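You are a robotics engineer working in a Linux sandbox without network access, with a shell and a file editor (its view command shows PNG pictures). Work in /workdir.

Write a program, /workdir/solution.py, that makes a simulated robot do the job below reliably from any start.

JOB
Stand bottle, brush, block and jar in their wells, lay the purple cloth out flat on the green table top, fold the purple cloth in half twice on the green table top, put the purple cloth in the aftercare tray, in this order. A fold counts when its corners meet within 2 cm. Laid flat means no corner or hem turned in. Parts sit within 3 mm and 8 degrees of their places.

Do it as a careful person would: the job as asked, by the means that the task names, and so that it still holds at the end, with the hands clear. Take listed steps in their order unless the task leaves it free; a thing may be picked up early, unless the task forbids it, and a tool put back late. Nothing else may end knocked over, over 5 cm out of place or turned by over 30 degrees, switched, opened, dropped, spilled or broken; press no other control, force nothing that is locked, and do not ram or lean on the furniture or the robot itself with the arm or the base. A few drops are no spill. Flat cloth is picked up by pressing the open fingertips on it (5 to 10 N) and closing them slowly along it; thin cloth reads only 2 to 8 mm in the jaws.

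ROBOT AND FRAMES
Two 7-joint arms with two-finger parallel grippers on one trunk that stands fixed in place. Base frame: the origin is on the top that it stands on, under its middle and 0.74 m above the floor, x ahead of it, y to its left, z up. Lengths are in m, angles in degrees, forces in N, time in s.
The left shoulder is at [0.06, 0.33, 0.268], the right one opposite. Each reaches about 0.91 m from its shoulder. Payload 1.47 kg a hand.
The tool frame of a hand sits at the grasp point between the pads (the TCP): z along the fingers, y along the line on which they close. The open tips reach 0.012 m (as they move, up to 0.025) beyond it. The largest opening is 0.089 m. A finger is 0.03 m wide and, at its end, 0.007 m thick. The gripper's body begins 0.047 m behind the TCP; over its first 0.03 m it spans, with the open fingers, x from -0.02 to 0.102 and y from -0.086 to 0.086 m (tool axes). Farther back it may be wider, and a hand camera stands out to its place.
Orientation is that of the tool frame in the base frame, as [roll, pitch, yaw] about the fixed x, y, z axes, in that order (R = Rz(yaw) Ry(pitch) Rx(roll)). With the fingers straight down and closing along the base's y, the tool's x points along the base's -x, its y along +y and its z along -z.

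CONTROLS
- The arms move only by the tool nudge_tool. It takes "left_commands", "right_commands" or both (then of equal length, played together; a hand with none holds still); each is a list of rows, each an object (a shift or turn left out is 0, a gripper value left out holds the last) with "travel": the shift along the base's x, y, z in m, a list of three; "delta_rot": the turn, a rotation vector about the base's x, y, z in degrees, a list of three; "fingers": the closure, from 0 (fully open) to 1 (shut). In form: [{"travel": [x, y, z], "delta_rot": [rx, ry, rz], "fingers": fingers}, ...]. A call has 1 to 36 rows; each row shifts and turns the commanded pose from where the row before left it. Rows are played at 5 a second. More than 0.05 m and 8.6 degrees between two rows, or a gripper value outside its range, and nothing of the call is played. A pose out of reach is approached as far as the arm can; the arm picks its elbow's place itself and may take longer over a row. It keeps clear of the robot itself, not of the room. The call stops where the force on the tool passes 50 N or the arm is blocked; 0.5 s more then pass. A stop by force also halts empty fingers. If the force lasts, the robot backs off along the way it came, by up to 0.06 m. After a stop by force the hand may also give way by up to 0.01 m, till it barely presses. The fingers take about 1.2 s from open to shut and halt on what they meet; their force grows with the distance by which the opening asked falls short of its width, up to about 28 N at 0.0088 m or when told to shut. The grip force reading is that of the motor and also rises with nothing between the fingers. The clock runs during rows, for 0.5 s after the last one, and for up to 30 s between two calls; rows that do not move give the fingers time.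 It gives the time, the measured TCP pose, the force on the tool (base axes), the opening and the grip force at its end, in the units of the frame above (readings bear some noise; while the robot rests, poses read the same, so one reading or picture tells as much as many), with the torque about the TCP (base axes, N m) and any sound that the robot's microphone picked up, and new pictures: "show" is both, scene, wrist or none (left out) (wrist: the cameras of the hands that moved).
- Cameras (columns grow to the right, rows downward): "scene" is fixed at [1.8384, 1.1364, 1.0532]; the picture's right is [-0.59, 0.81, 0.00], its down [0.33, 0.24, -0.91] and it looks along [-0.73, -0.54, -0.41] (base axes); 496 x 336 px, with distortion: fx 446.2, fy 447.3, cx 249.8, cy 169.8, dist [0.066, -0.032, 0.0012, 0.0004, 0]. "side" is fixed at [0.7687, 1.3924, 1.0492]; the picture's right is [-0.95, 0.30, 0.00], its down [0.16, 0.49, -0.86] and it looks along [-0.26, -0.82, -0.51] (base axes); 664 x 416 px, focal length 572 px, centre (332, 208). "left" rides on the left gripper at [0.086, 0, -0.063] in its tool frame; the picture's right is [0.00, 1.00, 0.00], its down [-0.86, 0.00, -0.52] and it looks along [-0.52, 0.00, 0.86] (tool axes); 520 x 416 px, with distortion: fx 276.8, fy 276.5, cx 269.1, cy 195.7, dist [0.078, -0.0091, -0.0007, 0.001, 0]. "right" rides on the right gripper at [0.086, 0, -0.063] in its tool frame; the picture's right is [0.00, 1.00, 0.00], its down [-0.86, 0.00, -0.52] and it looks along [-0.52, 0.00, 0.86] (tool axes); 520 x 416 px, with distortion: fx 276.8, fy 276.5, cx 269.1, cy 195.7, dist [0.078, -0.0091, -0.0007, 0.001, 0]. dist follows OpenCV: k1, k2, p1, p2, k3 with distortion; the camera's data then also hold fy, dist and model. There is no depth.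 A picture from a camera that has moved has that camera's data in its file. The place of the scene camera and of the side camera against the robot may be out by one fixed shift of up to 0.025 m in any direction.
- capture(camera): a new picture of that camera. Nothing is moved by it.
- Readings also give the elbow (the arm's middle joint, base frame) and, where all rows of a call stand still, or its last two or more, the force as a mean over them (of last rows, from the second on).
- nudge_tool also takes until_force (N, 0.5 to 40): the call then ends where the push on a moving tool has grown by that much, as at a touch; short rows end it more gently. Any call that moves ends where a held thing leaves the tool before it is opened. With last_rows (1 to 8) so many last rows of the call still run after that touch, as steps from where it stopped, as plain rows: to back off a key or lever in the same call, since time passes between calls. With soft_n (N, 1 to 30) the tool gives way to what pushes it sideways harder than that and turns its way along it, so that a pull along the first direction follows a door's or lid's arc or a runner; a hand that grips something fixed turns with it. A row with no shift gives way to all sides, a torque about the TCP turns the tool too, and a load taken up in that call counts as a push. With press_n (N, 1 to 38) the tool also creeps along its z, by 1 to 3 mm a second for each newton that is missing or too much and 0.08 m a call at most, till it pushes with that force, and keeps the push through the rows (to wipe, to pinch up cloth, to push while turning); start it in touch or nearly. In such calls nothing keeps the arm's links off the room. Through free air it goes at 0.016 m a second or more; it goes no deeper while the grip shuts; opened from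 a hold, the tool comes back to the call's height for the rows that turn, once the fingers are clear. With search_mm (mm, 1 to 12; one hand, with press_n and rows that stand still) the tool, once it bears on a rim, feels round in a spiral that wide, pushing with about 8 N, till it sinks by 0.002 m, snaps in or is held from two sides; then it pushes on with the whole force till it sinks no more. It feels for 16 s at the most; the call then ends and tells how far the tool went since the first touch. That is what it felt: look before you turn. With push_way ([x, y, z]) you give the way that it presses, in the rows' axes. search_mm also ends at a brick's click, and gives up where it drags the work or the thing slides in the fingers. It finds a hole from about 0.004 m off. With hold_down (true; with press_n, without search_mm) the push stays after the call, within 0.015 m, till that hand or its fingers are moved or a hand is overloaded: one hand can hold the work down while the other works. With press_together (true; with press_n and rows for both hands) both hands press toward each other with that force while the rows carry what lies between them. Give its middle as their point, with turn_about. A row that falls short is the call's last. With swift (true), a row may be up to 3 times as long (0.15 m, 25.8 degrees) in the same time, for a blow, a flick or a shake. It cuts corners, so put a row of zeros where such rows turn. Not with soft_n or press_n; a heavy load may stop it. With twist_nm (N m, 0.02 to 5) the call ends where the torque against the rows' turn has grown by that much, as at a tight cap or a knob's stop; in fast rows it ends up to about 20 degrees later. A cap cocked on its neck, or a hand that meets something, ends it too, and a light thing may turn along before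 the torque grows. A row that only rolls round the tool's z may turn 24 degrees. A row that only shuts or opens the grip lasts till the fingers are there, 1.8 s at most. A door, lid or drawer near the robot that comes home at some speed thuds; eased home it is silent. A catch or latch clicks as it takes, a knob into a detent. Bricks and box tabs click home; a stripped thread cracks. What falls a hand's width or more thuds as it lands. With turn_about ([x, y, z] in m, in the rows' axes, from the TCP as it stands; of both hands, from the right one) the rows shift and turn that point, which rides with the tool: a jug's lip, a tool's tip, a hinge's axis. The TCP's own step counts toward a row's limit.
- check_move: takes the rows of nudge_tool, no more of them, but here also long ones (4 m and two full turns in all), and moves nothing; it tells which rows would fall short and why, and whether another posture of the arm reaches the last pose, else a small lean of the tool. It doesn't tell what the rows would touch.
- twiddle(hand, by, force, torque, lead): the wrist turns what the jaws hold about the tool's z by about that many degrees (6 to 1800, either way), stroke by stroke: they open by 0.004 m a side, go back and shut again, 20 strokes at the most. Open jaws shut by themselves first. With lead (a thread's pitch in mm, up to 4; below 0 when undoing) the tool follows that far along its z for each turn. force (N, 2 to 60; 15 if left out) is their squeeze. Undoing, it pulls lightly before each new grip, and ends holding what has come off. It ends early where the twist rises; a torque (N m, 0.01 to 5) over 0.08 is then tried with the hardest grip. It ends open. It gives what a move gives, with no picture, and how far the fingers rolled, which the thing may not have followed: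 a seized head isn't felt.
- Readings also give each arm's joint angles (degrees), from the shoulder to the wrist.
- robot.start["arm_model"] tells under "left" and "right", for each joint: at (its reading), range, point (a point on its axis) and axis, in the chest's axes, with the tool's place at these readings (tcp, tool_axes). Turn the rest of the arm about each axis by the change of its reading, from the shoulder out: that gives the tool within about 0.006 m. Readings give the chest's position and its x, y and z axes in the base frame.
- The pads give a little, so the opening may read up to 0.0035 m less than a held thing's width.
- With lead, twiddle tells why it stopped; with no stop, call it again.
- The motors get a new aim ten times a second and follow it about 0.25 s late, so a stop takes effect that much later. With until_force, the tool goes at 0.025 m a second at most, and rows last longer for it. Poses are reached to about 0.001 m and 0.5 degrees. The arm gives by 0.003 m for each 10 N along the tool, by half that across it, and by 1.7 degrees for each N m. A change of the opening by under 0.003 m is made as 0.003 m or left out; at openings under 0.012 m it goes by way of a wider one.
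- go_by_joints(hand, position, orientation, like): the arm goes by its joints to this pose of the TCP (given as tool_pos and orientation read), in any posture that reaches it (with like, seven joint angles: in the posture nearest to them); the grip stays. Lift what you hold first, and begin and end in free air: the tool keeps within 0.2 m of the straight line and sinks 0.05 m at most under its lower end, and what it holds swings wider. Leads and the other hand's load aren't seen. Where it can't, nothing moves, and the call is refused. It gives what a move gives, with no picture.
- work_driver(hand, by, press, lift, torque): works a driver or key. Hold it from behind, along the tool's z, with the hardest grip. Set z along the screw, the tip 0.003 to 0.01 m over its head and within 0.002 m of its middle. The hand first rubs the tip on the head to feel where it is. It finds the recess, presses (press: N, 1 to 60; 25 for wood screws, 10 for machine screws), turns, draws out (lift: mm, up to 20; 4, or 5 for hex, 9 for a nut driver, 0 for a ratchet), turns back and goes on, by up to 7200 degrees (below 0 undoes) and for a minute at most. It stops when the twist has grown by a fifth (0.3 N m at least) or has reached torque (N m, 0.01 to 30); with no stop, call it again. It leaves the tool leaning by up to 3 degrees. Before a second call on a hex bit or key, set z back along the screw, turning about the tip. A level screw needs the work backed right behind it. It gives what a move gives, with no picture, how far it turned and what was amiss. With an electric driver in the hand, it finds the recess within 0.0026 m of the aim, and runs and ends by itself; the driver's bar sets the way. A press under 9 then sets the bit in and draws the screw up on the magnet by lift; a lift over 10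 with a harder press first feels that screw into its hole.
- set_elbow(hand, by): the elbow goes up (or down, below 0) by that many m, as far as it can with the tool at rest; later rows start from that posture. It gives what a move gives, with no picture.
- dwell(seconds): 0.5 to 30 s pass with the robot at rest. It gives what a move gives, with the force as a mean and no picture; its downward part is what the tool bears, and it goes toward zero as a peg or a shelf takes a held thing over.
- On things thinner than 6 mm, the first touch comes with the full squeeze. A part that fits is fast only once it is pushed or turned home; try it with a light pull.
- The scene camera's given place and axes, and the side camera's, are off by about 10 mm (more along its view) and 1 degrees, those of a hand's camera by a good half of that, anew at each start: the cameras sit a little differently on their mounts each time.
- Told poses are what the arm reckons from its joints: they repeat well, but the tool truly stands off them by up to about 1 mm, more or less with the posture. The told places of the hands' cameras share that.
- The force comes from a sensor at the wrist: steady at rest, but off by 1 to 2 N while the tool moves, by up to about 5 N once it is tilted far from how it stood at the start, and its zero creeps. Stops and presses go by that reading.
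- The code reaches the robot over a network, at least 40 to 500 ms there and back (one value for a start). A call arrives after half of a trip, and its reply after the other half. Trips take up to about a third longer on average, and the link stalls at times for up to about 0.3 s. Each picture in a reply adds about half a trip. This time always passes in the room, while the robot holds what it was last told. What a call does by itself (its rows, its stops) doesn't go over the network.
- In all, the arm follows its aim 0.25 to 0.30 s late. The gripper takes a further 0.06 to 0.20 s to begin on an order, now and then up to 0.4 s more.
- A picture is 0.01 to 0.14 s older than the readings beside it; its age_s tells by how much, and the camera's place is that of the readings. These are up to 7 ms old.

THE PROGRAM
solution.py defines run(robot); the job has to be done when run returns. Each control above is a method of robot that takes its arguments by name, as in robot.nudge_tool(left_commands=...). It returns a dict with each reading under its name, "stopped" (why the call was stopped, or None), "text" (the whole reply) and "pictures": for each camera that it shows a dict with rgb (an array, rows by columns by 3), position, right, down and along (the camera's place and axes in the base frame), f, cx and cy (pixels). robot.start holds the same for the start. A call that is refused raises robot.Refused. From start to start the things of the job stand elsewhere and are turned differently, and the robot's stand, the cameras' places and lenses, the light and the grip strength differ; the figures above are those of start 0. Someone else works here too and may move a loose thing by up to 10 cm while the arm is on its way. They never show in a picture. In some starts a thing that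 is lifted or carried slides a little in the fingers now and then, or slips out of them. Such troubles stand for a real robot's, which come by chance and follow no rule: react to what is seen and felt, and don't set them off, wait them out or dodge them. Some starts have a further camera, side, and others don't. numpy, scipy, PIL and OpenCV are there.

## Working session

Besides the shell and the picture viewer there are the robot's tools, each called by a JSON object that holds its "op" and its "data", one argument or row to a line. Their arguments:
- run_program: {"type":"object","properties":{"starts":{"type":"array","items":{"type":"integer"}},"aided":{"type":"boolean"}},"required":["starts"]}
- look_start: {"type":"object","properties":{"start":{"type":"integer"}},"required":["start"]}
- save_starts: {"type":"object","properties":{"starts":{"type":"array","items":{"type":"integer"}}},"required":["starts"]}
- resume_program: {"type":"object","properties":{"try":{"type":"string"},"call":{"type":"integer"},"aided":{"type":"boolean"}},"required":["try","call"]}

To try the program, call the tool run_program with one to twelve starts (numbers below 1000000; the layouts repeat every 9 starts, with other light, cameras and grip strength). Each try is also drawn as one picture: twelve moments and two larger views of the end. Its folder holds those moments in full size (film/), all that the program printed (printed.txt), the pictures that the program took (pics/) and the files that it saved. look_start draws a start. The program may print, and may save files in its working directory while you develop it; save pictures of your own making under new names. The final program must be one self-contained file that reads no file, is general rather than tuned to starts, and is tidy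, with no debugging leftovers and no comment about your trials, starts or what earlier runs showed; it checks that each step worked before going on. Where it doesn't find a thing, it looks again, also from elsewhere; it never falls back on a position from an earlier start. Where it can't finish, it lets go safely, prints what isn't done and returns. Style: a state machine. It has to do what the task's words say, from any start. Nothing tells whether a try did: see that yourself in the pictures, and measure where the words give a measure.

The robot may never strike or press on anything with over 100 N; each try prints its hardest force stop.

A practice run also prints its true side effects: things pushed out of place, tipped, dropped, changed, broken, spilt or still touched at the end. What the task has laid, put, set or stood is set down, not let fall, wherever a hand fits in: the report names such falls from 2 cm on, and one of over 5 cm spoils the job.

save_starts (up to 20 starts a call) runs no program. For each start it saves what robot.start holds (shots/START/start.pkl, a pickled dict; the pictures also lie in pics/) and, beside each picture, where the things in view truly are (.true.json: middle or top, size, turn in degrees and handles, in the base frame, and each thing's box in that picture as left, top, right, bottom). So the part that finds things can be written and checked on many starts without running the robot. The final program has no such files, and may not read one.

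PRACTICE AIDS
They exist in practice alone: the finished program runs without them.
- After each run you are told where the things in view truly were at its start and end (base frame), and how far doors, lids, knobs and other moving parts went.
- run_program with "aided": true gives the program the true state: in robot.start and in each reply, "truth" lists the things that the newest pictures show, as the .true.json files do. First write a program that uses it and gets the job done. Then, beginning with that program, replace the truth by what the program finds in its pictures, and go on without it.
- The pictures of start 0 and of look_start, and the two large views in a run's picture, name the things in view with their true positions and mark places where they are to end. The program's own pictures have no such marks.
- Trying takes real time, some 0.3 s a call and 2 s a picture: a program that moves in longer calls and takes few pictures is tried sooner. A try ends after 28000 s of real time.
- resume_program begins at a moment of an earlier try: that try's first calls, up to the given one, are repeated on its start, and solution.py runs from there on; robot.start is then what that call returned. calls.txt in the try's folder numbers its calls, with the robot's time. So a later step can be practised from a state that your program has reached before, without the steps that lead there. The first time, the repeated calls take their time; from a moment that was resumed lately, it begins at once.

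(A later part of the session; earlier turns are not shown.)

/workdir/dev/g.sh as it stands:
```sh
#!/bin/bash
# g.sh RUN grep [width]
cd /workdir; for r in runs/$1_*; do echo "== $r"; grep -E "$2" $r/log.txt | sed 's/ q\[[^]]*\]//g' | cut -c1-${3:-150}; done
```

```bash
cd /workdir; for r in runs/052_*; do echo "== $r $(grep -c go_by $r/log.txt) swings, $(grep -c search_mm $r/log.txt) searches"; grep -E "^> [A-Z]|Traceback|Error|REFUSED|sound" $r/log.txt | cut -c1-200; done; dev/g.sh 052 "^> (held|grip|sits)" 100 | awk '/==/{printf "\n%s ",$2} /> grip/{printf "g%s ",$3} /> held/{printf "h%s/%s ",$3,$4} /> sits/{printf "s%s/%s | ",$4,$5}'
```

```text
== runs/052_start11 20 swings, 1 searches
  REFUSED go_by_joints it found no way there; nothing moved
> REACH_PART: the right arm cannot change its posture
  REFUSED go_by_joints it found no way there; nothing moved
> REACH_PART: the right arm cannot change its posture
  REFUSED go_by_joints it found no way there; nothing moved
> REACH_PART: the right arm cannot change its posture
  REFUSED go_by_joints it found no way there; nothing moved
> REACH_PART: the right arm cannot change its posture
  REFUSED go_by_joints it found no way there; nothing moved
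> REACH_PART: the right arm cannot change its posture
  REFUSED go_by_joints it found no way there; nothing moved
> REACH_PART: the right arm cannot change its posture
  REFUSED go_by_joints it found no way there; nothing moved
> REACH_PART: the right arm cannot change its posture
  REFUSED go_by_joints it found no way there; nothing moved
> REACH_PART: the right arm cannot change its posture
  REFUSED go_by_joints it found no way there; nothing moved
> REACH_PART: the right arm cannot change its posture
  REFUSED go_by_joints it found no way there; nothing moved
> REACH_PART: the right arm cannot change its posture
  REFUSED go_by_joints it found no way there; nothing moved
> REACH_PART: the right arm cannot change its posture
== runs/052_start12 56 swings, 0 searches
> REACH_PART: stopped (right hand): the arm was blocked; the commanded pose is now the measured one
> FIND_PARTS: stopped (right hand): the arm was blocked (forearm on something outside); the commanded pose is now the measured one
> FIND_PARTS: the block is not to be seen
> FIND_PARTS: stopped (right hand): the arm was blocked (forearm on something outside); the commanded pose is now the measured one
> FIND_PARTS: stopped (right hand): the arm was blocked (upper arm on something outside); the commanded pose is now the measured one
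> REACH_PART: stopped (right hand): the arm was blocked (forearm on something outside); the commanded pose is now the measured one
> REACH_PART: the block is not where it was
> REACH_PART: stopped (right hand): the arm was blocked (forearm on something outside); the commanded pose is now the measured one
> FIND_PARTS: the block is not to be seen
> FIND_PARTS: stopped (right hand): the arm was blocked (forearm on something outside); the commanded pose is now the measured one
> FIND_PARTS: stopped (right hand): the arm was blocked (upper arm on something outside); the commanded pose is now the measured one
> FIND_PARTS: the block is not to be seen
> FIND_PARTS: stopped (right hand): the arm was blocked (forearm on something outside); the commanded pose is now the measured one
== runs/052_start13 20 swings, 1 searches
  REFUSED go_by_joints it found no way there; nothing moved
> REACH_PART: the right arm cannot change its posture
  REFUSED go_by_joints it found no way there; nothing moved
> REACH_PART: the right arm cannot change its posture
  REFUSED go_by_joints it found no way there; nothing moved
> REACH_PART: the right arm cannot change its posture
  REFUSED go_by_joints it found no way there; nothing moved
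> REACH_PART: the right arm cannot change its posture
  REFUSED go_by_joints it found no way there; nothing moved
> REACH_PART: the right arm cannot change its posture
  REFUSED go_by_joints it found no way there; nothing moved
> REACH_PART: the right arm cannot change its posture
  REFUSED go_by_joints it found no way there; nothing moved
> REACH_PART: the right arm cannot change its posture
  REFUSED go_by_joints it found no way there; nothing moved
> REACH_PART: the right arm cannot change its posture
  REFUSED go_by_joints it found no way there; nothing moved
> REACH_PART: the right arm cannot change its posture
  REFUSED go_by_joints it found no way there; nothing moved
> REACH_PART: the right arm cannot change its posture
  REFUSED go_by_joints it found no way there; nothing moved
> REACH_PART: the right arm cannot change its posture
== runs/052_start14 57 swings, 4 searches
> REACH_PART: stopped (right hand): the arm was blocked (forearm on something outside); the commanded pose is now the measured one
> FIND_PARTS: stopped (right hand): the arm was blocked (upper arm on something outside); the commanded pose is now the measured one
> SEAT_PART: the tray is not where it was
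> FIND_PARTS: the block is not to be seen
> FIND_PARTS: stopped (right hand): the arm was blocked (forearm on something outside); the commanded pose is now the measured one
> FIND_PARTS: the block is not to be seen
> FIND_PARTS: stopped (right hand): the arm was blocked (forearm on something outside); the commanded pose is now the measured one
> FIND_PARTS: the block is not to be seen
> FIND_PARTS: stopped (right hand): the arm was blocked; the commanded pose is now the measured one
> FIND_PARTS: stopped (right hand): the arm was blocked; the commanded pose is now the measured one
> FIND_PARTS: stopped (right hand): the arm was blocked (upper arm on something outside); the commanded pose is now the measured one
> FIND_PARTS: stopped (right hand): the arm was blocked; the commanded pose is now the measured one
== runs/052_start15 38 swings, 11 searches
> FIND_PARTS: stopped (right hand): the arm was blocked (forearm on something outside); the commanded pose is now the measured one
> FIND_PARTS: stopped (right hand): the arm was blocked (upper arm on something outside); the commanded pose is now the measured one
> SEAT_PART: the tray is not where it was
> FIND_PARTS: the block is not to be seen
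> FIND_PARTS: stopped (right hand): the arm was blocked (forearm on something outside); the commanded pose is now the measured one
== runs/052_start16 54 swings, 2 searches
> REACH_PART: stopped (right hand): the arm was blocked (forearm on something outside); the commanded pose is now the measured one
> SEAT_PART: the tray is not where it was
> FIND_PARTS: stopped (right hand): the arm was blocked; the commanded pose is now the measured one
> FIND_PARTS: the brush is not to be seen
> FIND_PARTS: stopped (right hand): the arm was blocked (forearm on something outside); the commanded pose is now the measured one
> FIND_PARTS: stopped (right hand): the force on the tool passed its limit at 50 N (the readings are from after the stop); the commanded pose is now the measured one
> FIND_PARTS: the brush is not to be seen
> FIND_PARTS: stopped (right hand): the arm was blocked (forearm on something outside); the commanded pose is now the measured one
> FIND_PARTS: stopped (right hand): the arm was blocked (forearm on something outside); the commanded pose is now the measured one
> FIND_PARTS: the brush is not to be seen
> FIND_PARTS: stopped (right hand): the arm was blocked (forearm on something outside); the commanded pose is now the measured one
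> FIND_PARTS: the brush is not to be seen
> FIND_PARTS: stopped (right hand): the arm was blocked (forearm on something outside); the commanded pose is now the measured one
== runs/052_start17 11 swings, 3 searches
  REFUSED go_by_joints it found no way there; nothing moved
> REACH_PART: the right arm cannot change its posture
== runs/052_start18 15 swings, 3 searches

runs/052_start11 s0.27/0.05 | s0.44/0.2 | s0.09/0.1 | s0.33/0.09 | g0.54 h0.77/0.85 s0.95/0.83 | g0.7 h0.65/0.92 s0.9/0.84 | g0.59 h0.77/0.95 s0.98/0.87 | s1.0/0.69 | s0.98/0.9 | s0.79/0.92 | s0.5/0.09 | s0.97/0.69 | s0.94/0.9 | s0.74/0.92 | s0.57/0.09 | s0.98/0.79 | s0.96/0.9 | s0.86/0.92 | s0.46/0.09 | s0.95/0.7 | s0.96/0.9 | s0.86/0.92 | s0.47/0.09 | s0.98/0.74 | s0.94/0.9 | s0.78/0.92 | s0.49/0.09 | s0.95/0.73 | s0.94/0.9 | s0.83/0.92 | s0.49/0.09 | s0.95/0.68 | s0.94/0.9 | s0.79/0.92 | s0.49/0.09 | s0.98/0.74 | s0.94/0.9 | s0.81/0.92 | s0.49/0.09 | s0.98/0.73 | s0.94/0.9 | s0.79/0.92 | s0.56/0.09 | s0.95/0.77 | s0.96/0.9 | s0.86/0.92 | s0.51/0.09 | s0.95/0.73 | s0.98/0.9 | s0.79/0.92 | s0.48/0.09 | s0.97/0.64 | s0.94/0.9 | s0.76/0.92 | s0.52/0.09 | 
runs/052_start12 s0.26/0.06 | s0.4/0.21 | s0.09/0.1 | s0.33/0.09 | s0.23/0.06 | s0.43/0.21 | s0.09/0.1 | s0.36/0.06 | s0.24/0.05 | s0.46/0.19 | s0.06/0.08 | s0.61/0.07 | s0.36/0.05 | s0.48/0.21 | s0.05/0.1 | s0.41/0.09 | s0.31/0.05 | s0.46/0.21 | s0.05/0.1 | s0.4/0.06 | s0.29/0.05 | s0.51/0.19 | s0.03/0.08 | s0.6/0.07 | g0.82 h0.47/0.84 s1.0/0.95 | g0.8 h0.75/0.9 s0.83/0.84 | g0.96 h0.82/0.95 s0.98/0.87 | s0.95/0.75 | s0.98/0.9 | s0.56/0.92 | s0.42/0.09 | s0.95/0.75 | s0.98/0.9 | s0.56/0.92 | s0.4/0.06 | s0.93/0.78 | s0.97/0.91 | s0.57/0.93 | s0.59/0.07 | s0.95/0.72 | s0.98/0.9 | s0.64/0.92 | s0.3/0.09 | s0.95/0.71 | s0.98/0.9 | s0.65/0.92 | s0.31/0.06 | s0.93/0.74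 | s0.95/0.91 | s0.62/0.93 | s0.52/0.07 | s0.95/0.76 | s0.96/0.9 | s0.65/0.92 | s0.31/0.09 | s0.94/0.72 | s0.98/0.9 | s0.6/0.92 | s0.38/0.09 | s0.92/0.75 | s0.98/0.9 | s0.6/0.92 | s0.32/0.06 | s0.95/0.8 | s0.95/0.91 | s0.61/0.93 | s0.56/0.07 | s0.94/0.74 | s0.98/0.9 | s0.65/0.92 | s0.35/0.09 | s0.94/0.77 | s1.0/0.9 | s0.67/0.92 | s0.38/0.06 | s0.96/0.79 | s0.96/0.91 | s0.62/0.93 | s0.53/0.07 | s0.97/0.68 | s0.98/0.9 | s0.6/0.92 | s0.43/0.09 | s0.95/0.72 | s0.98/0.9 | s0.6/0.92 | s0.38/0.06 | s0.93/0.73 | s0.96/0.91 | s0.61/0.93 | s0.6/0.07 | 
runs/052_start13 g0.75 h0.73/0.82 s0.93/0.81 | g0.84 h0.79/0.87 s0.88/0.83 | g0.93 h0.91/0.9 s0.96/0.87 | s0.96/0.77 | s0.97/0.9 | s0.85/0.92 | s0.4/0.09 | s0.89/0.72 | s0.97/0.9 | s0.85/0.92 | s0.48/0.09 | s0.95/0.77 | s0.97/0.9 | s0.8/0.93 | s0.62/0.09 | s0.91/0.78 | s1.0/0.9 | s0.76/0.92 | s0.52/0.09 | s0.96/0.78 | s0.97/0.9 | s0.82/0.92 | s0.5/0.09 | s0.96/0.74 | s0.94/0.9 | s0.8/0.92 | s0.4/0.09 | s0.95/0.81 | s0.97/0.9 | s0.81/0.92 | s0.46/0.09 | s0.92/0.75 | s0.97/0.9 | s0.8/0.92 | s0.54/0.08 | s0.95/0.73 | s0.97/0.9 | s0.83/0.92 | s0.5/0.09 | s0.96/0.73 | s0.94/0.9 | s0.8/0.92 | s0.46/0.09 | s0.98/0.74 | s0.97/0.9 | s0.84/0.92 | s0.5/0.09 | s0.96/0.74 | s0.91/0.9 | s0.81/0.92 | s0.4/0.08 | 
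runs/052_start14 g0.78 h0.74/0.88 s0.97/0.86 | g0.79 h0.75/0.83 s0.85/0.84 | g0.98 h0.98/0.96 s0.92/0.87 | s0.99/0.85 | s0.98/0.9 | s0.75/0.93 | s0.38/0.09 | g0.65 h0.52/0.8 s0.96/0.91 | s0.99/0.82 | s0.98/0.9 | s0.53/0.93 | s0.98/0.95 | g0.54 h0.01/0.97 s0.93/0.87 | s0.99/0.85 | s1.0/0.9 | s0.56/0.93 | s1.0/0.95 | s0.99/0.85 | s1.0/0.9 | s0.54/0.93 | s0.94/0.93 | s0.99/0.87 | s0.97/0.91 | s0.72/0.94 | s0.96/0.91 | s0.97/0.85 | s1.0/0.9 | s0.67/0.93 | s0.98/0.88 | g0.57 h0.02/0.91 h0.01/0.94 s0.96/0.84 | s0.96/0.9 | s0.05/0.1 | s0.63/0.85 | s0.96/0.84 | s0.96/0.9 | s0.05/0.1 | s0.58/0.85 | s0.97/0.87 | s0.99/0.91 | s0.14/0.08 | s0.7/0.8 | s0.97/0.84 | s0.98/0.9 | s0.04/0.1 | s0.61/0.85 | s0.97/0.84 | s0.98/0.9 | s0.04/0.1 | s0.56/0.88 | s0.95/0.85 | s0.99/0.91 | s0.09/0.08 | s0.71/0.81 | s0.99/0.84 | s0.96/0.9 | s0.05/0.1 | s0.59/0.92 | s0.99/0.82 | s0.96/0.9 | s0.05/0.1 | s0.54/0.89 | s0.99/0.83 | s0.99/0.91 | s0.1/0.08 | s0.73/0.84 | s0.99/0.88 | s0.92/0.9 | s0.05/0.1 | s0.57/0.87 | s0.99/0.83 | s0.96/0.9 | s0.09/0.1 | s0.61/0.84 | s0.97/0.84 | s0.96/0.9 | s0.05/0.1 | s0.61/0.85 | 
runs/052_start15 s0.29/0.06 | s0.38/0.2 | s0.05/0.1 | s0.45/0.09 | g0.73 h0.76/0.89 s0.9/0.88 | g0.76 h0.69/0.86 s0.8/0.85 | g0.89 h0.89/0.98 s0.9/0.89 | s0.96/0.75 | s0.96/0.9 | s0.57/0.93 | s0.49/0.09 | s0.94/0.76 | s0.96/0.9 | s0.55/0.93 | s0.46/0.06 | s0.97/0.76 | s0.96/0.92 | s0.52/0.94 | s0.66/0.07 | g0.61 h0.47/0.66 h0.49/0.63 s0.93/0.89 | s0.95/0.79 | s0.96/0.9 | s0.57/0.93 | s0.4/0.09 | s0.95/0.79 | s0.94/0.9 | s0.61/0.93 | s0.42/0.06 | s0.95/0.85 | s0.93/0.92 | s0.61/0.94 | s0.61/0.07 | g0.61 h0.56/0.71 s0.95/0.89 | s0.98/0.79 | s0.96/0.9 | s0.58/0.93 | s0.4/0.09 | g0.64 h0.9/1.0 h0.9/1.0 h0.93/1.0 s0.95/0.77 | s0.96/0.9 | s0.39/0.7 | s0.52/0.09 | s0.95/0.77 | s0.96/0.9 | s0.4/0.7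 | s0.49/0.06 | s0.92/0.8 | s0.95/0.92 | s0.3/0.64 | s0.5/0.07 | s0.93/0.79 | s0.98/0.9 | s0.36/0.7 | s0.64/0.09 | s0.93/0.81 | s0.98/0.9 | s0.36/0.7 | s0.55/0.06 | s0.93/0.83 | s0.95/0.92 | s0.14/0.64 | s0.57/0.07 | g0.63 h0.57/0.67 h0.49/0.71 h0.49/0.77 h0.53/0.68 h0.51/0.58 
runs/052_start16 s0.15/0.08 | s0.33/0.19 | s0.07/0.1 | s0.29/0.08 | s0.16/0.08 | s0.35/0.19 | s0.07/0.1 | s0.29/0.08 | s0.23/0.06 | s0.34/0.18 | s0.07/0.08 | s0.79/0.09 | s0.24/0.08 | s0.42/0.19 | s0.07/0.1 | s0.28/0.08 | g0.78 h0.79/0.73 s0.92/0.87 | g0.7 h0.72/0.85 s0.88/0.83 | g0.84 h0.67/0.76 s0.94/0.8 | s0.88/0.79 | s0.91/0.91 | s0.75/0.93 | s0.35/0.08 | g0.62 h0.69/1.0 s0.9/0.73 | s0.65/0.17 | s0.19/0.1 | s0.22/0.08 | s0.88/0.78 | s0.69/0.17 | s0.17/0.1 | s0.34/0.08 | s0.88/0.78 | s0.69/0.17 | s0.17/0.1 | s0.34/0.08 | s0.91/0.78 | s0.72/0.16 | s0.16/0.08 | s0.65/0.09 | s0.9/0.74 | s0.67/0.17 | s0.19/0.1 | s0.31/0.08 | s0.91/0.76 | s0.67/0.17 | s0.19/0.1 | s0.31/0.08 | s0.88/0.74 | s0.71/0.17 | s0.19/0.1 | s0.29/0.08 | s0.9/0.76 | s0.71/0.17 | s0.19/0.1 | s0.24/0.08 | s0.92/0.82 | s0.76/0.16 | s0.2/0.08 | s0.55/0.09 | s0.93/0.74 | s0.65/0.17 | s0.19/0.1 | s0.31/0.08 | s0.93/0.76 | s0.67/0.17 | s0.19/0.1 | s0.29/0.08 | s0.94/0.79 | s0.72/0.16 | s0.19/0.08 | s0.6/0.09 | s0.93/0.73 | s0.75/0.17 | s0.17/0.1 | s0.31/0.08 | s0.91/0.76 | s0.75/0.17 | s0.17/0.1 | s0.2/0.08 | s0.94/0.79 | s0.8/0.16 | s0.18/0.08 | s0.62/0.09 | 
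runs/052_start17 s0.38/0.08 | s0.43/0.24 | s0.03/0.15 | s0.27/0.06 | g0.74 h0.7/0.8 s0.96/0.83 | g0.76 h0.63/0.81 s0.87/0.84 | g0.98 h1.0/1.0 s0.91/0.89 | s0.82/0.68 | s0.9/0.86 | s0.98/0.92 | s0.38/0.06 | s0.79/0.69 | s0.9/0.86 | s0.98/0.92 | s0.36/0.06 | g0.6 h0.5/0.72 s0.98/0.88 | s0.8/0.62 | s1.0/0.9 | s0.94/0.92 | s0.96/0.87 | 
runs/052_start18 s0.36/0.06 | s0.3/0.19 | s0.02/0.1 | s0.24/0.07 | g0.79 h0.8/0.93 s0.91/0.88 | g0.84 h0.73/0.84 s0.81/0.85 | g0.98 h0.98/0.99 s0.96/0.88 | s0.94/0.78 | s0.96/0.91 | s0.84/0.93 | s0.31/0.07 | g0.6 h0.53/0.88 s0.96/0.85 | s0.94/0.78 | s0.91/0.91 | s0.79/0.93 | s1.0/0.86 | 
```

```bash
cd /workdir && ls && wc -l src/*.py && cat src/a_head.py src/b_arm.py
```

```text
dev
pics
runs
shots
solution.py
src
start0
summ.py
tmp
  128 src/a_head.py
  152 src/b_arm.py
  219 src/c_rig.py
  126 src/d_view.py
  207 src/e_shapes.py
  171 src/f_things.py
  116 src/g_plan.py
  236 src/m_job.py
 1355 total
"""Stand four parts in their wells, lay the cloth flat, fold it twice and put it in the tray.

The job is a state machine (class Job).  Every state looks with the hand cameras,
acts, and names the next state; a step is left only after a picture has confirmed it.
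Lengths are in metres, angles in degrees, positions in the robot's base frame.
"""
import collections
import copy
import enum
import itertools
from dataclasses import dataclass, field, replace

import cv2
import numpy as np
from scipy import ndimage, optimize
from scipy.spatial.transform import Rotation

UP = np.array([0.0, 0.0, 1.0])
HANDS = ("left", "right")

# The fixed room.
TABLE_X = (-0.17, 0.54)
TABLE_Y = (-0.52, 0.375)
BACK_WALL_X = -0.185
SIDE_WALL_Y = -0.53
MAST_RADIUS = 0.07
COLUMN_RADIUS = 0.048

# The gripper.
MAX_OPENING = 0.0888


class Trouble(Exception):
    """A step did not go as planned; the state machine decides what follows."""


# ---------------------------------------------------------------- geometry

def turn(axis, degrees):
    return Rotation.from_rotvec(np.asarray(axis, float) * degrees, degrees=True).as_matrix()


def heading(degrees):
    return np.array([np.cos(np.radians(degrees)), np.sin(np.radians(degrees)), 0.0])


def bearing(vector):
    return float(np.degrees(np.arctan2(vector[1], vector[0])))


def wrap(degrees, period=360.0):
    return (degrees + period / 2) % period - period / 2


def unit(vector):
    return vector / np.maximum(np.linalg.norm(vector, axis=-1, keepdims=True), 1e-12)


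def at_height(point, z):
    return np.array([point[0], point[1], z], float)


def hand_axes(yaw, tilt=0.0):
    """Fingers down.  The camera faces along `yaw`; `tilt` leans the wrist the same way."""
    return turn(UP, yaw) @ turn((0, 1, 0), tilt) @ np.diag([-1.0, 1.0, -1.0])


@dataclass(frozen=True, eq=False)
class Pose:
    p: np.ndarray
    R: np.ndarray

    def shifted(self, by):
        return Pose(self.p + by, self.R)

    def raised(self, dz):
        return self.shifted(dz * UP)

    def nudged(self, by):
        """Shifted by by[:3] and turned by by[3:], both in its own axes."""
        return self @ Pose(by[:3], turn(by[3:], 1))

    def apply(self, points):
        return np.asarray(points) @ self.R.T + self.p

    def local(self, points):
        return (np.asarray(points) - self.p) @ self.R

    def __matmul__(self, other):
        return Pose(self.apply(other.p), self.R @ other.R)

    def inverse(self):
        return Pose(-self.p @ self.R, self.R.T)

    def turn_to(self, other):
        return Rotation.from_matrix(other.R @ self.R.T).as_rotvec(degrees=True)

    def toward(self, other, share):
        return Pose(self.p + share * (other.p - self.p), turn(self.turn_to(other), share) @ self.R)


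def sample_path(poses, step=0.02, step_turn=6.0):
    """The poses after the first on a polyline, at most a step apart."""
    samples = []
    for a, b in zip(poses, poses[1:]):
        size = max(np.linalg.norm(b.p - a.p) / step, np.linalg.norm(a.turn_to(b)) / step_turn)
        count = max(1, int(np.ceil(size)))
        samples += [a.toward(b, (k + 1) / count) for k in range(count)]
    return samples


@dataclass(frozen=True, eq=False)
class Box:
    """An obstacle: a box with rounded upright edges, standing on the origin of its pose."""
    pose: Pose
    size: tuple
    rounding: float = 0.0

    def distance(self, points):
        half = np.array(self.size) / 2
        over = np.abs(self.pose.local(points) - half[2] * UP) - half
        flat = over[..., :2] + self.rounding
        side = (np.linalg.norm(np.maximum(flat, 0), axis=-1) + np.minimum(flat.max(-1), 0)
                - self.rounding)
        both = np.stack([side, over[..., 2]], -1)
        return np.linalg.norm(np.maximum(both, 0), axis=-1) + np.minimum(both.max(-1), 0)


# ---------------------------------------------------------------- the arms' shape and joints

def tip_reach(opening):
    """How far the fingertips stand beyond the TCP; the linkage swings on an arc."""
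    return np.sqrt(0.0547 ** 2 - (opening / 2 - 0.0095) ** 2) - 0.030


def block_points(xs, ys, zs):
    return np.array(list(itertools.product(xs, ys, zs)), float)


def finger_points(opening):
    """Points on the fingers, in the tool frame."""
    half, tip = opening / 2, tip_reach(opening)
    across = np.linspace(-0.015, 0.015, 5)
    one = np.vstack([
        block_points(across, (half, half + 0.007), (tip,)),
        block_points(across, (half, half + 0.014), tip - np.array([0.01, 0.02, 0.03, 0.04]))])
    return np.vstack([one, one * (1, -1, 1)])


def housing_points(opening):
    """Points on the knuckles, the gripper's body and its camera, in the tool frame."""
    half, tip = opening / 2, tip_reach(opening)
    knuckle = np.linspace((0, half + 0.018, tip - 0.045), (0, 0.056 + 0.7 * half, tip - 0.075), 4)
    knuckles = [(knuckle + (x, 0, 0)) * (1, side, 1) for x in (-0.01, 0.01) for side in (-1, 1)]
    return np.vstack(knuckles + [
        block_points((-0.027, 0, 0.027), np.linspace(-0.052, 0.052, 6), (-0.047,)),
        block_points((-0.035, 0.035), (-0.05, 0, 0.05), (-0.09, -0.14)),
        block_points((-0.058,), (-0.018, 0, 0.018), (-0.08, -0.125)),
        block_points((0.075, 0.093), (-0.02, 0, 0.02), (-0.055,)),
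        block_points((0.11,), (-0.02, 0, 0.02), (-0.08,))])


def hand_clearance(poses, opening, obstacles):
    """The least gap between the hand at these poses and the obstacles, table and side wall."""
    fingers = np.vstack([pose.apply(finger_points(opening)) for pose in poses])
    housing = np.vstack([pose.apply(housing_points(opening)) for pose in poses])
    points = np.vstack([fingers, housing])
    gaps = [housing[:, 2].min(), points[:, 1].min() - SIDE_WALL_Y]
    return min(gaps + [box.distance(points).min() for box in obstacles])


class Arm:
    """Forward and inverse kinematics and clearances; all methods take batches of postures."""

    RADII = np.array([0.07, 0.07, 0.07, 0.08, 0.05, 0.055, 0.05, 0.05, 0.055, 0.045, 0.045, 0.045,
                      0.055, 0.045, 0.03, 0.02, 0.02, 0.025])
    HAND_BALLS = np.array([[0, 0, -0.11], [0, 0, -0.05], [0.09, 0, -0.075],
                           [0, 0.055, -0.055], [0, -0.055, -0.055], [0, 0, 0]])
    FOREARM = 6

    def __init__(self, model, chest):
        self.rest = np.array(model["at"], float)
        self.range = np.array(model["range"], float)
        self.points = chest.apply(model["point"])
        self.axes = unit(np.array(model["axis"], float) @ chest.R.T)
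        tool = Rotation.from_matrix(np.array(model["tool_axes"], float).T).as_matrix()
        self.tool = chest @ Pose(np.array(model["tcp"], float), tool)
        self.cross = np.array([np.cross(np.eye(3), axis) for axis in self.axes])
        self.shoulder = self.points[0]

    def forward(self, q):
        """TCP positions, tool axes, and each joint's point and axis."""
        angles = np.radians(q - self.rest)[..., None, None]
        R, t = np.tile(np.eye(3), (len(q), 1, 1)), np.zeros((len(q), 3))
        points, axes = [], []
        for i, K in enumerate(self.cross):
            points.append(R @ self.points[i] + t)
            axes.append(R @ self.axes[i])
            R = R @ (np.eye(3) + np.sin(angles[:, i]) * K + (1 - np.cos(angles[:, i])) * (K @ K))
            t = points[-1] - R @ self.points[i]
        return R @ self.tool.p + t, R @ self.tool.R, np.stack(points, 1), np.stack(axes, 1)

    def step(self, q, goal):
        """The least joint motion toward the goal, and how far off the goal was."""
        p, R, points, axes = self.forward(q)
        twist = Rotation.from_matrix(goal.R @ R.transpose(0, 2, 1)).as_rotvec()
        error = np.concatenate([goal.p - p, twist], 1)
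        J = np.concatenate([np.cross(axes, p[:, None] - points), axes], 2)
        gram = J.transpose(0, 2, 1) @ J + 1e-5 * np.eye(6)
        dq = np.degrees(J @ np.linalg.solve(gram, error[..., None]))[..., 0]
        dq *= np.minimum(1, 25 / np.maximum(np.abs(dq).max(1, keepdims=True), 1e-9))
        return q + dq, np.linalg.norm(error, axis=1)

    def follow(self, q, poses):
        """The postures that the controller passes along the poses, and which paths hold."""
        path, held = [q], np.ones(len(q), bool)
        for pose in poses:
            for _ in range(3):
                q, error = self.step(q, pose)
            held &= (error < 0.002) & (np.abs(q - path[-1]).max(1) < 25)
            path.append(q)
        return np.stack(path, 1), held

    def postures(self, goal, count=120):
        """A spread of postures that reach the goal, with the wrist bent either way."""
        low, high = np.array([[-120, -70, -120, 60, -170, -90, -170],
                              [120, 70, 120, 175, 170, 120, 170]])
        q = np.random.default_rng(0).uniform(low, high, (count, 7))
        for _ in range(40):
            q, error = self.step(q, goal)
        q = wrap(q[error < 1e-4] - self.range.mean(1)) + self.range.mean(1)
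        return q[(self.slack(q) > 0) & (np.abs(q[:, 5]) > 10)]

    def agility(self, q):
        """The Jacobian's least singular value; near zero the joints must race to follow."""
        p, _, points, axes = self.forward(q)
        J = np.concatenate([np.cross(axes, p[:, None] - points), 0.3 * axes], 2)
        return np.sqrt(np.abs(np.linalg.eigvalsh(J.transpose(0, 2, 1) @ J)[:, 0]))

    def slack(self, q):
        return np.minimum(q - self.range[:, 0], self.range[:, 1] - q).min(-1)

    def balls(self, q):
        """Centres of the balls (radii in RADII) that cover the arm from shoulder to fingertips."""
        p, R, points, axes = self.forward(q)
        shoulder, upper, elbow, wrist, flange = (points[:, i] for i in (0, 2, 3, 4, 6))
        reach = np.sum((wrist - elbow) * axes[:, 4], 1, keepdims=True) * axes[:, 4]
        arm = [shoulder, (shoulder + upper) / 2, (upper + elbow) / 2, elbow, elbow - 0.075 * axes[:, 3],
               wrist - 0.8 * reach, wrist - 0.5 * reach, wrist - 0.25 * reach, wrist,
               wrist + 0.05 * axes[:, 5], flange - 0.07 * R[:, :, 2], flange]
        hand = p[:, None] + self.HAND_BALLS @ R.transpose(0, 2, 1)
        return np.concatenate([np.stack(arm, 1), hand], 1)

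    def margin(self, q, other=None):
        """The least gap to walls, mast, own column and the other arm's balls, or to a joint's end.

        Five degrees of joint travel count as a centimetre.  The hand's own gap to the side
        wall and to things on the table is left to hand_clearance.
        """
        flat = q.reshape(-1, 7)
        c, r = self.balls(flat), self.RADII
        links = slice(0, len(r) - len(self.HAND_BALLS))
        far = slice(self.FOREARM + 1, None)
        own = c[:, far] - self.shoulder
        gaps = [c[..., 0] - r - BACK_WALL_X,
                c[:, links, 1] - r[links] - SIDE_WALL_Y,
                c[:, links, 2] - r[links] - 0.055,
                np.linalg.norm(c[..., :2], axis=-1) - r - MAST_RADIUS + 0.03,
                np.linalg.norm(own, axis=-1) - r[far] - r[0],
                np.linalg.norm(np.where(UP, np.maximum(own, 0), own), axis=-1) - r[far] - COLUMN_RADIUS,
                0.002 * self.slack(flat)[:, None],
                0.002 * (flat[:, 3:4] - 25),
                0.7 * (self.agility(flat)[:, None] - 0.015)]
        if other is not None:
            other = np.broadcast_to(other, q.shape[:-1] + other.shape[-2:]).reshape(len(flat), -1, 3)
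            apart = np.linalg.norm(c[:, :, None] - other[:, None], axis=-1)
            gaps.append((apart - r[:, None] - r).min(2))
        return np.concatenate(gaps, 1).min(1).reshape(q.shape[:-1])
```

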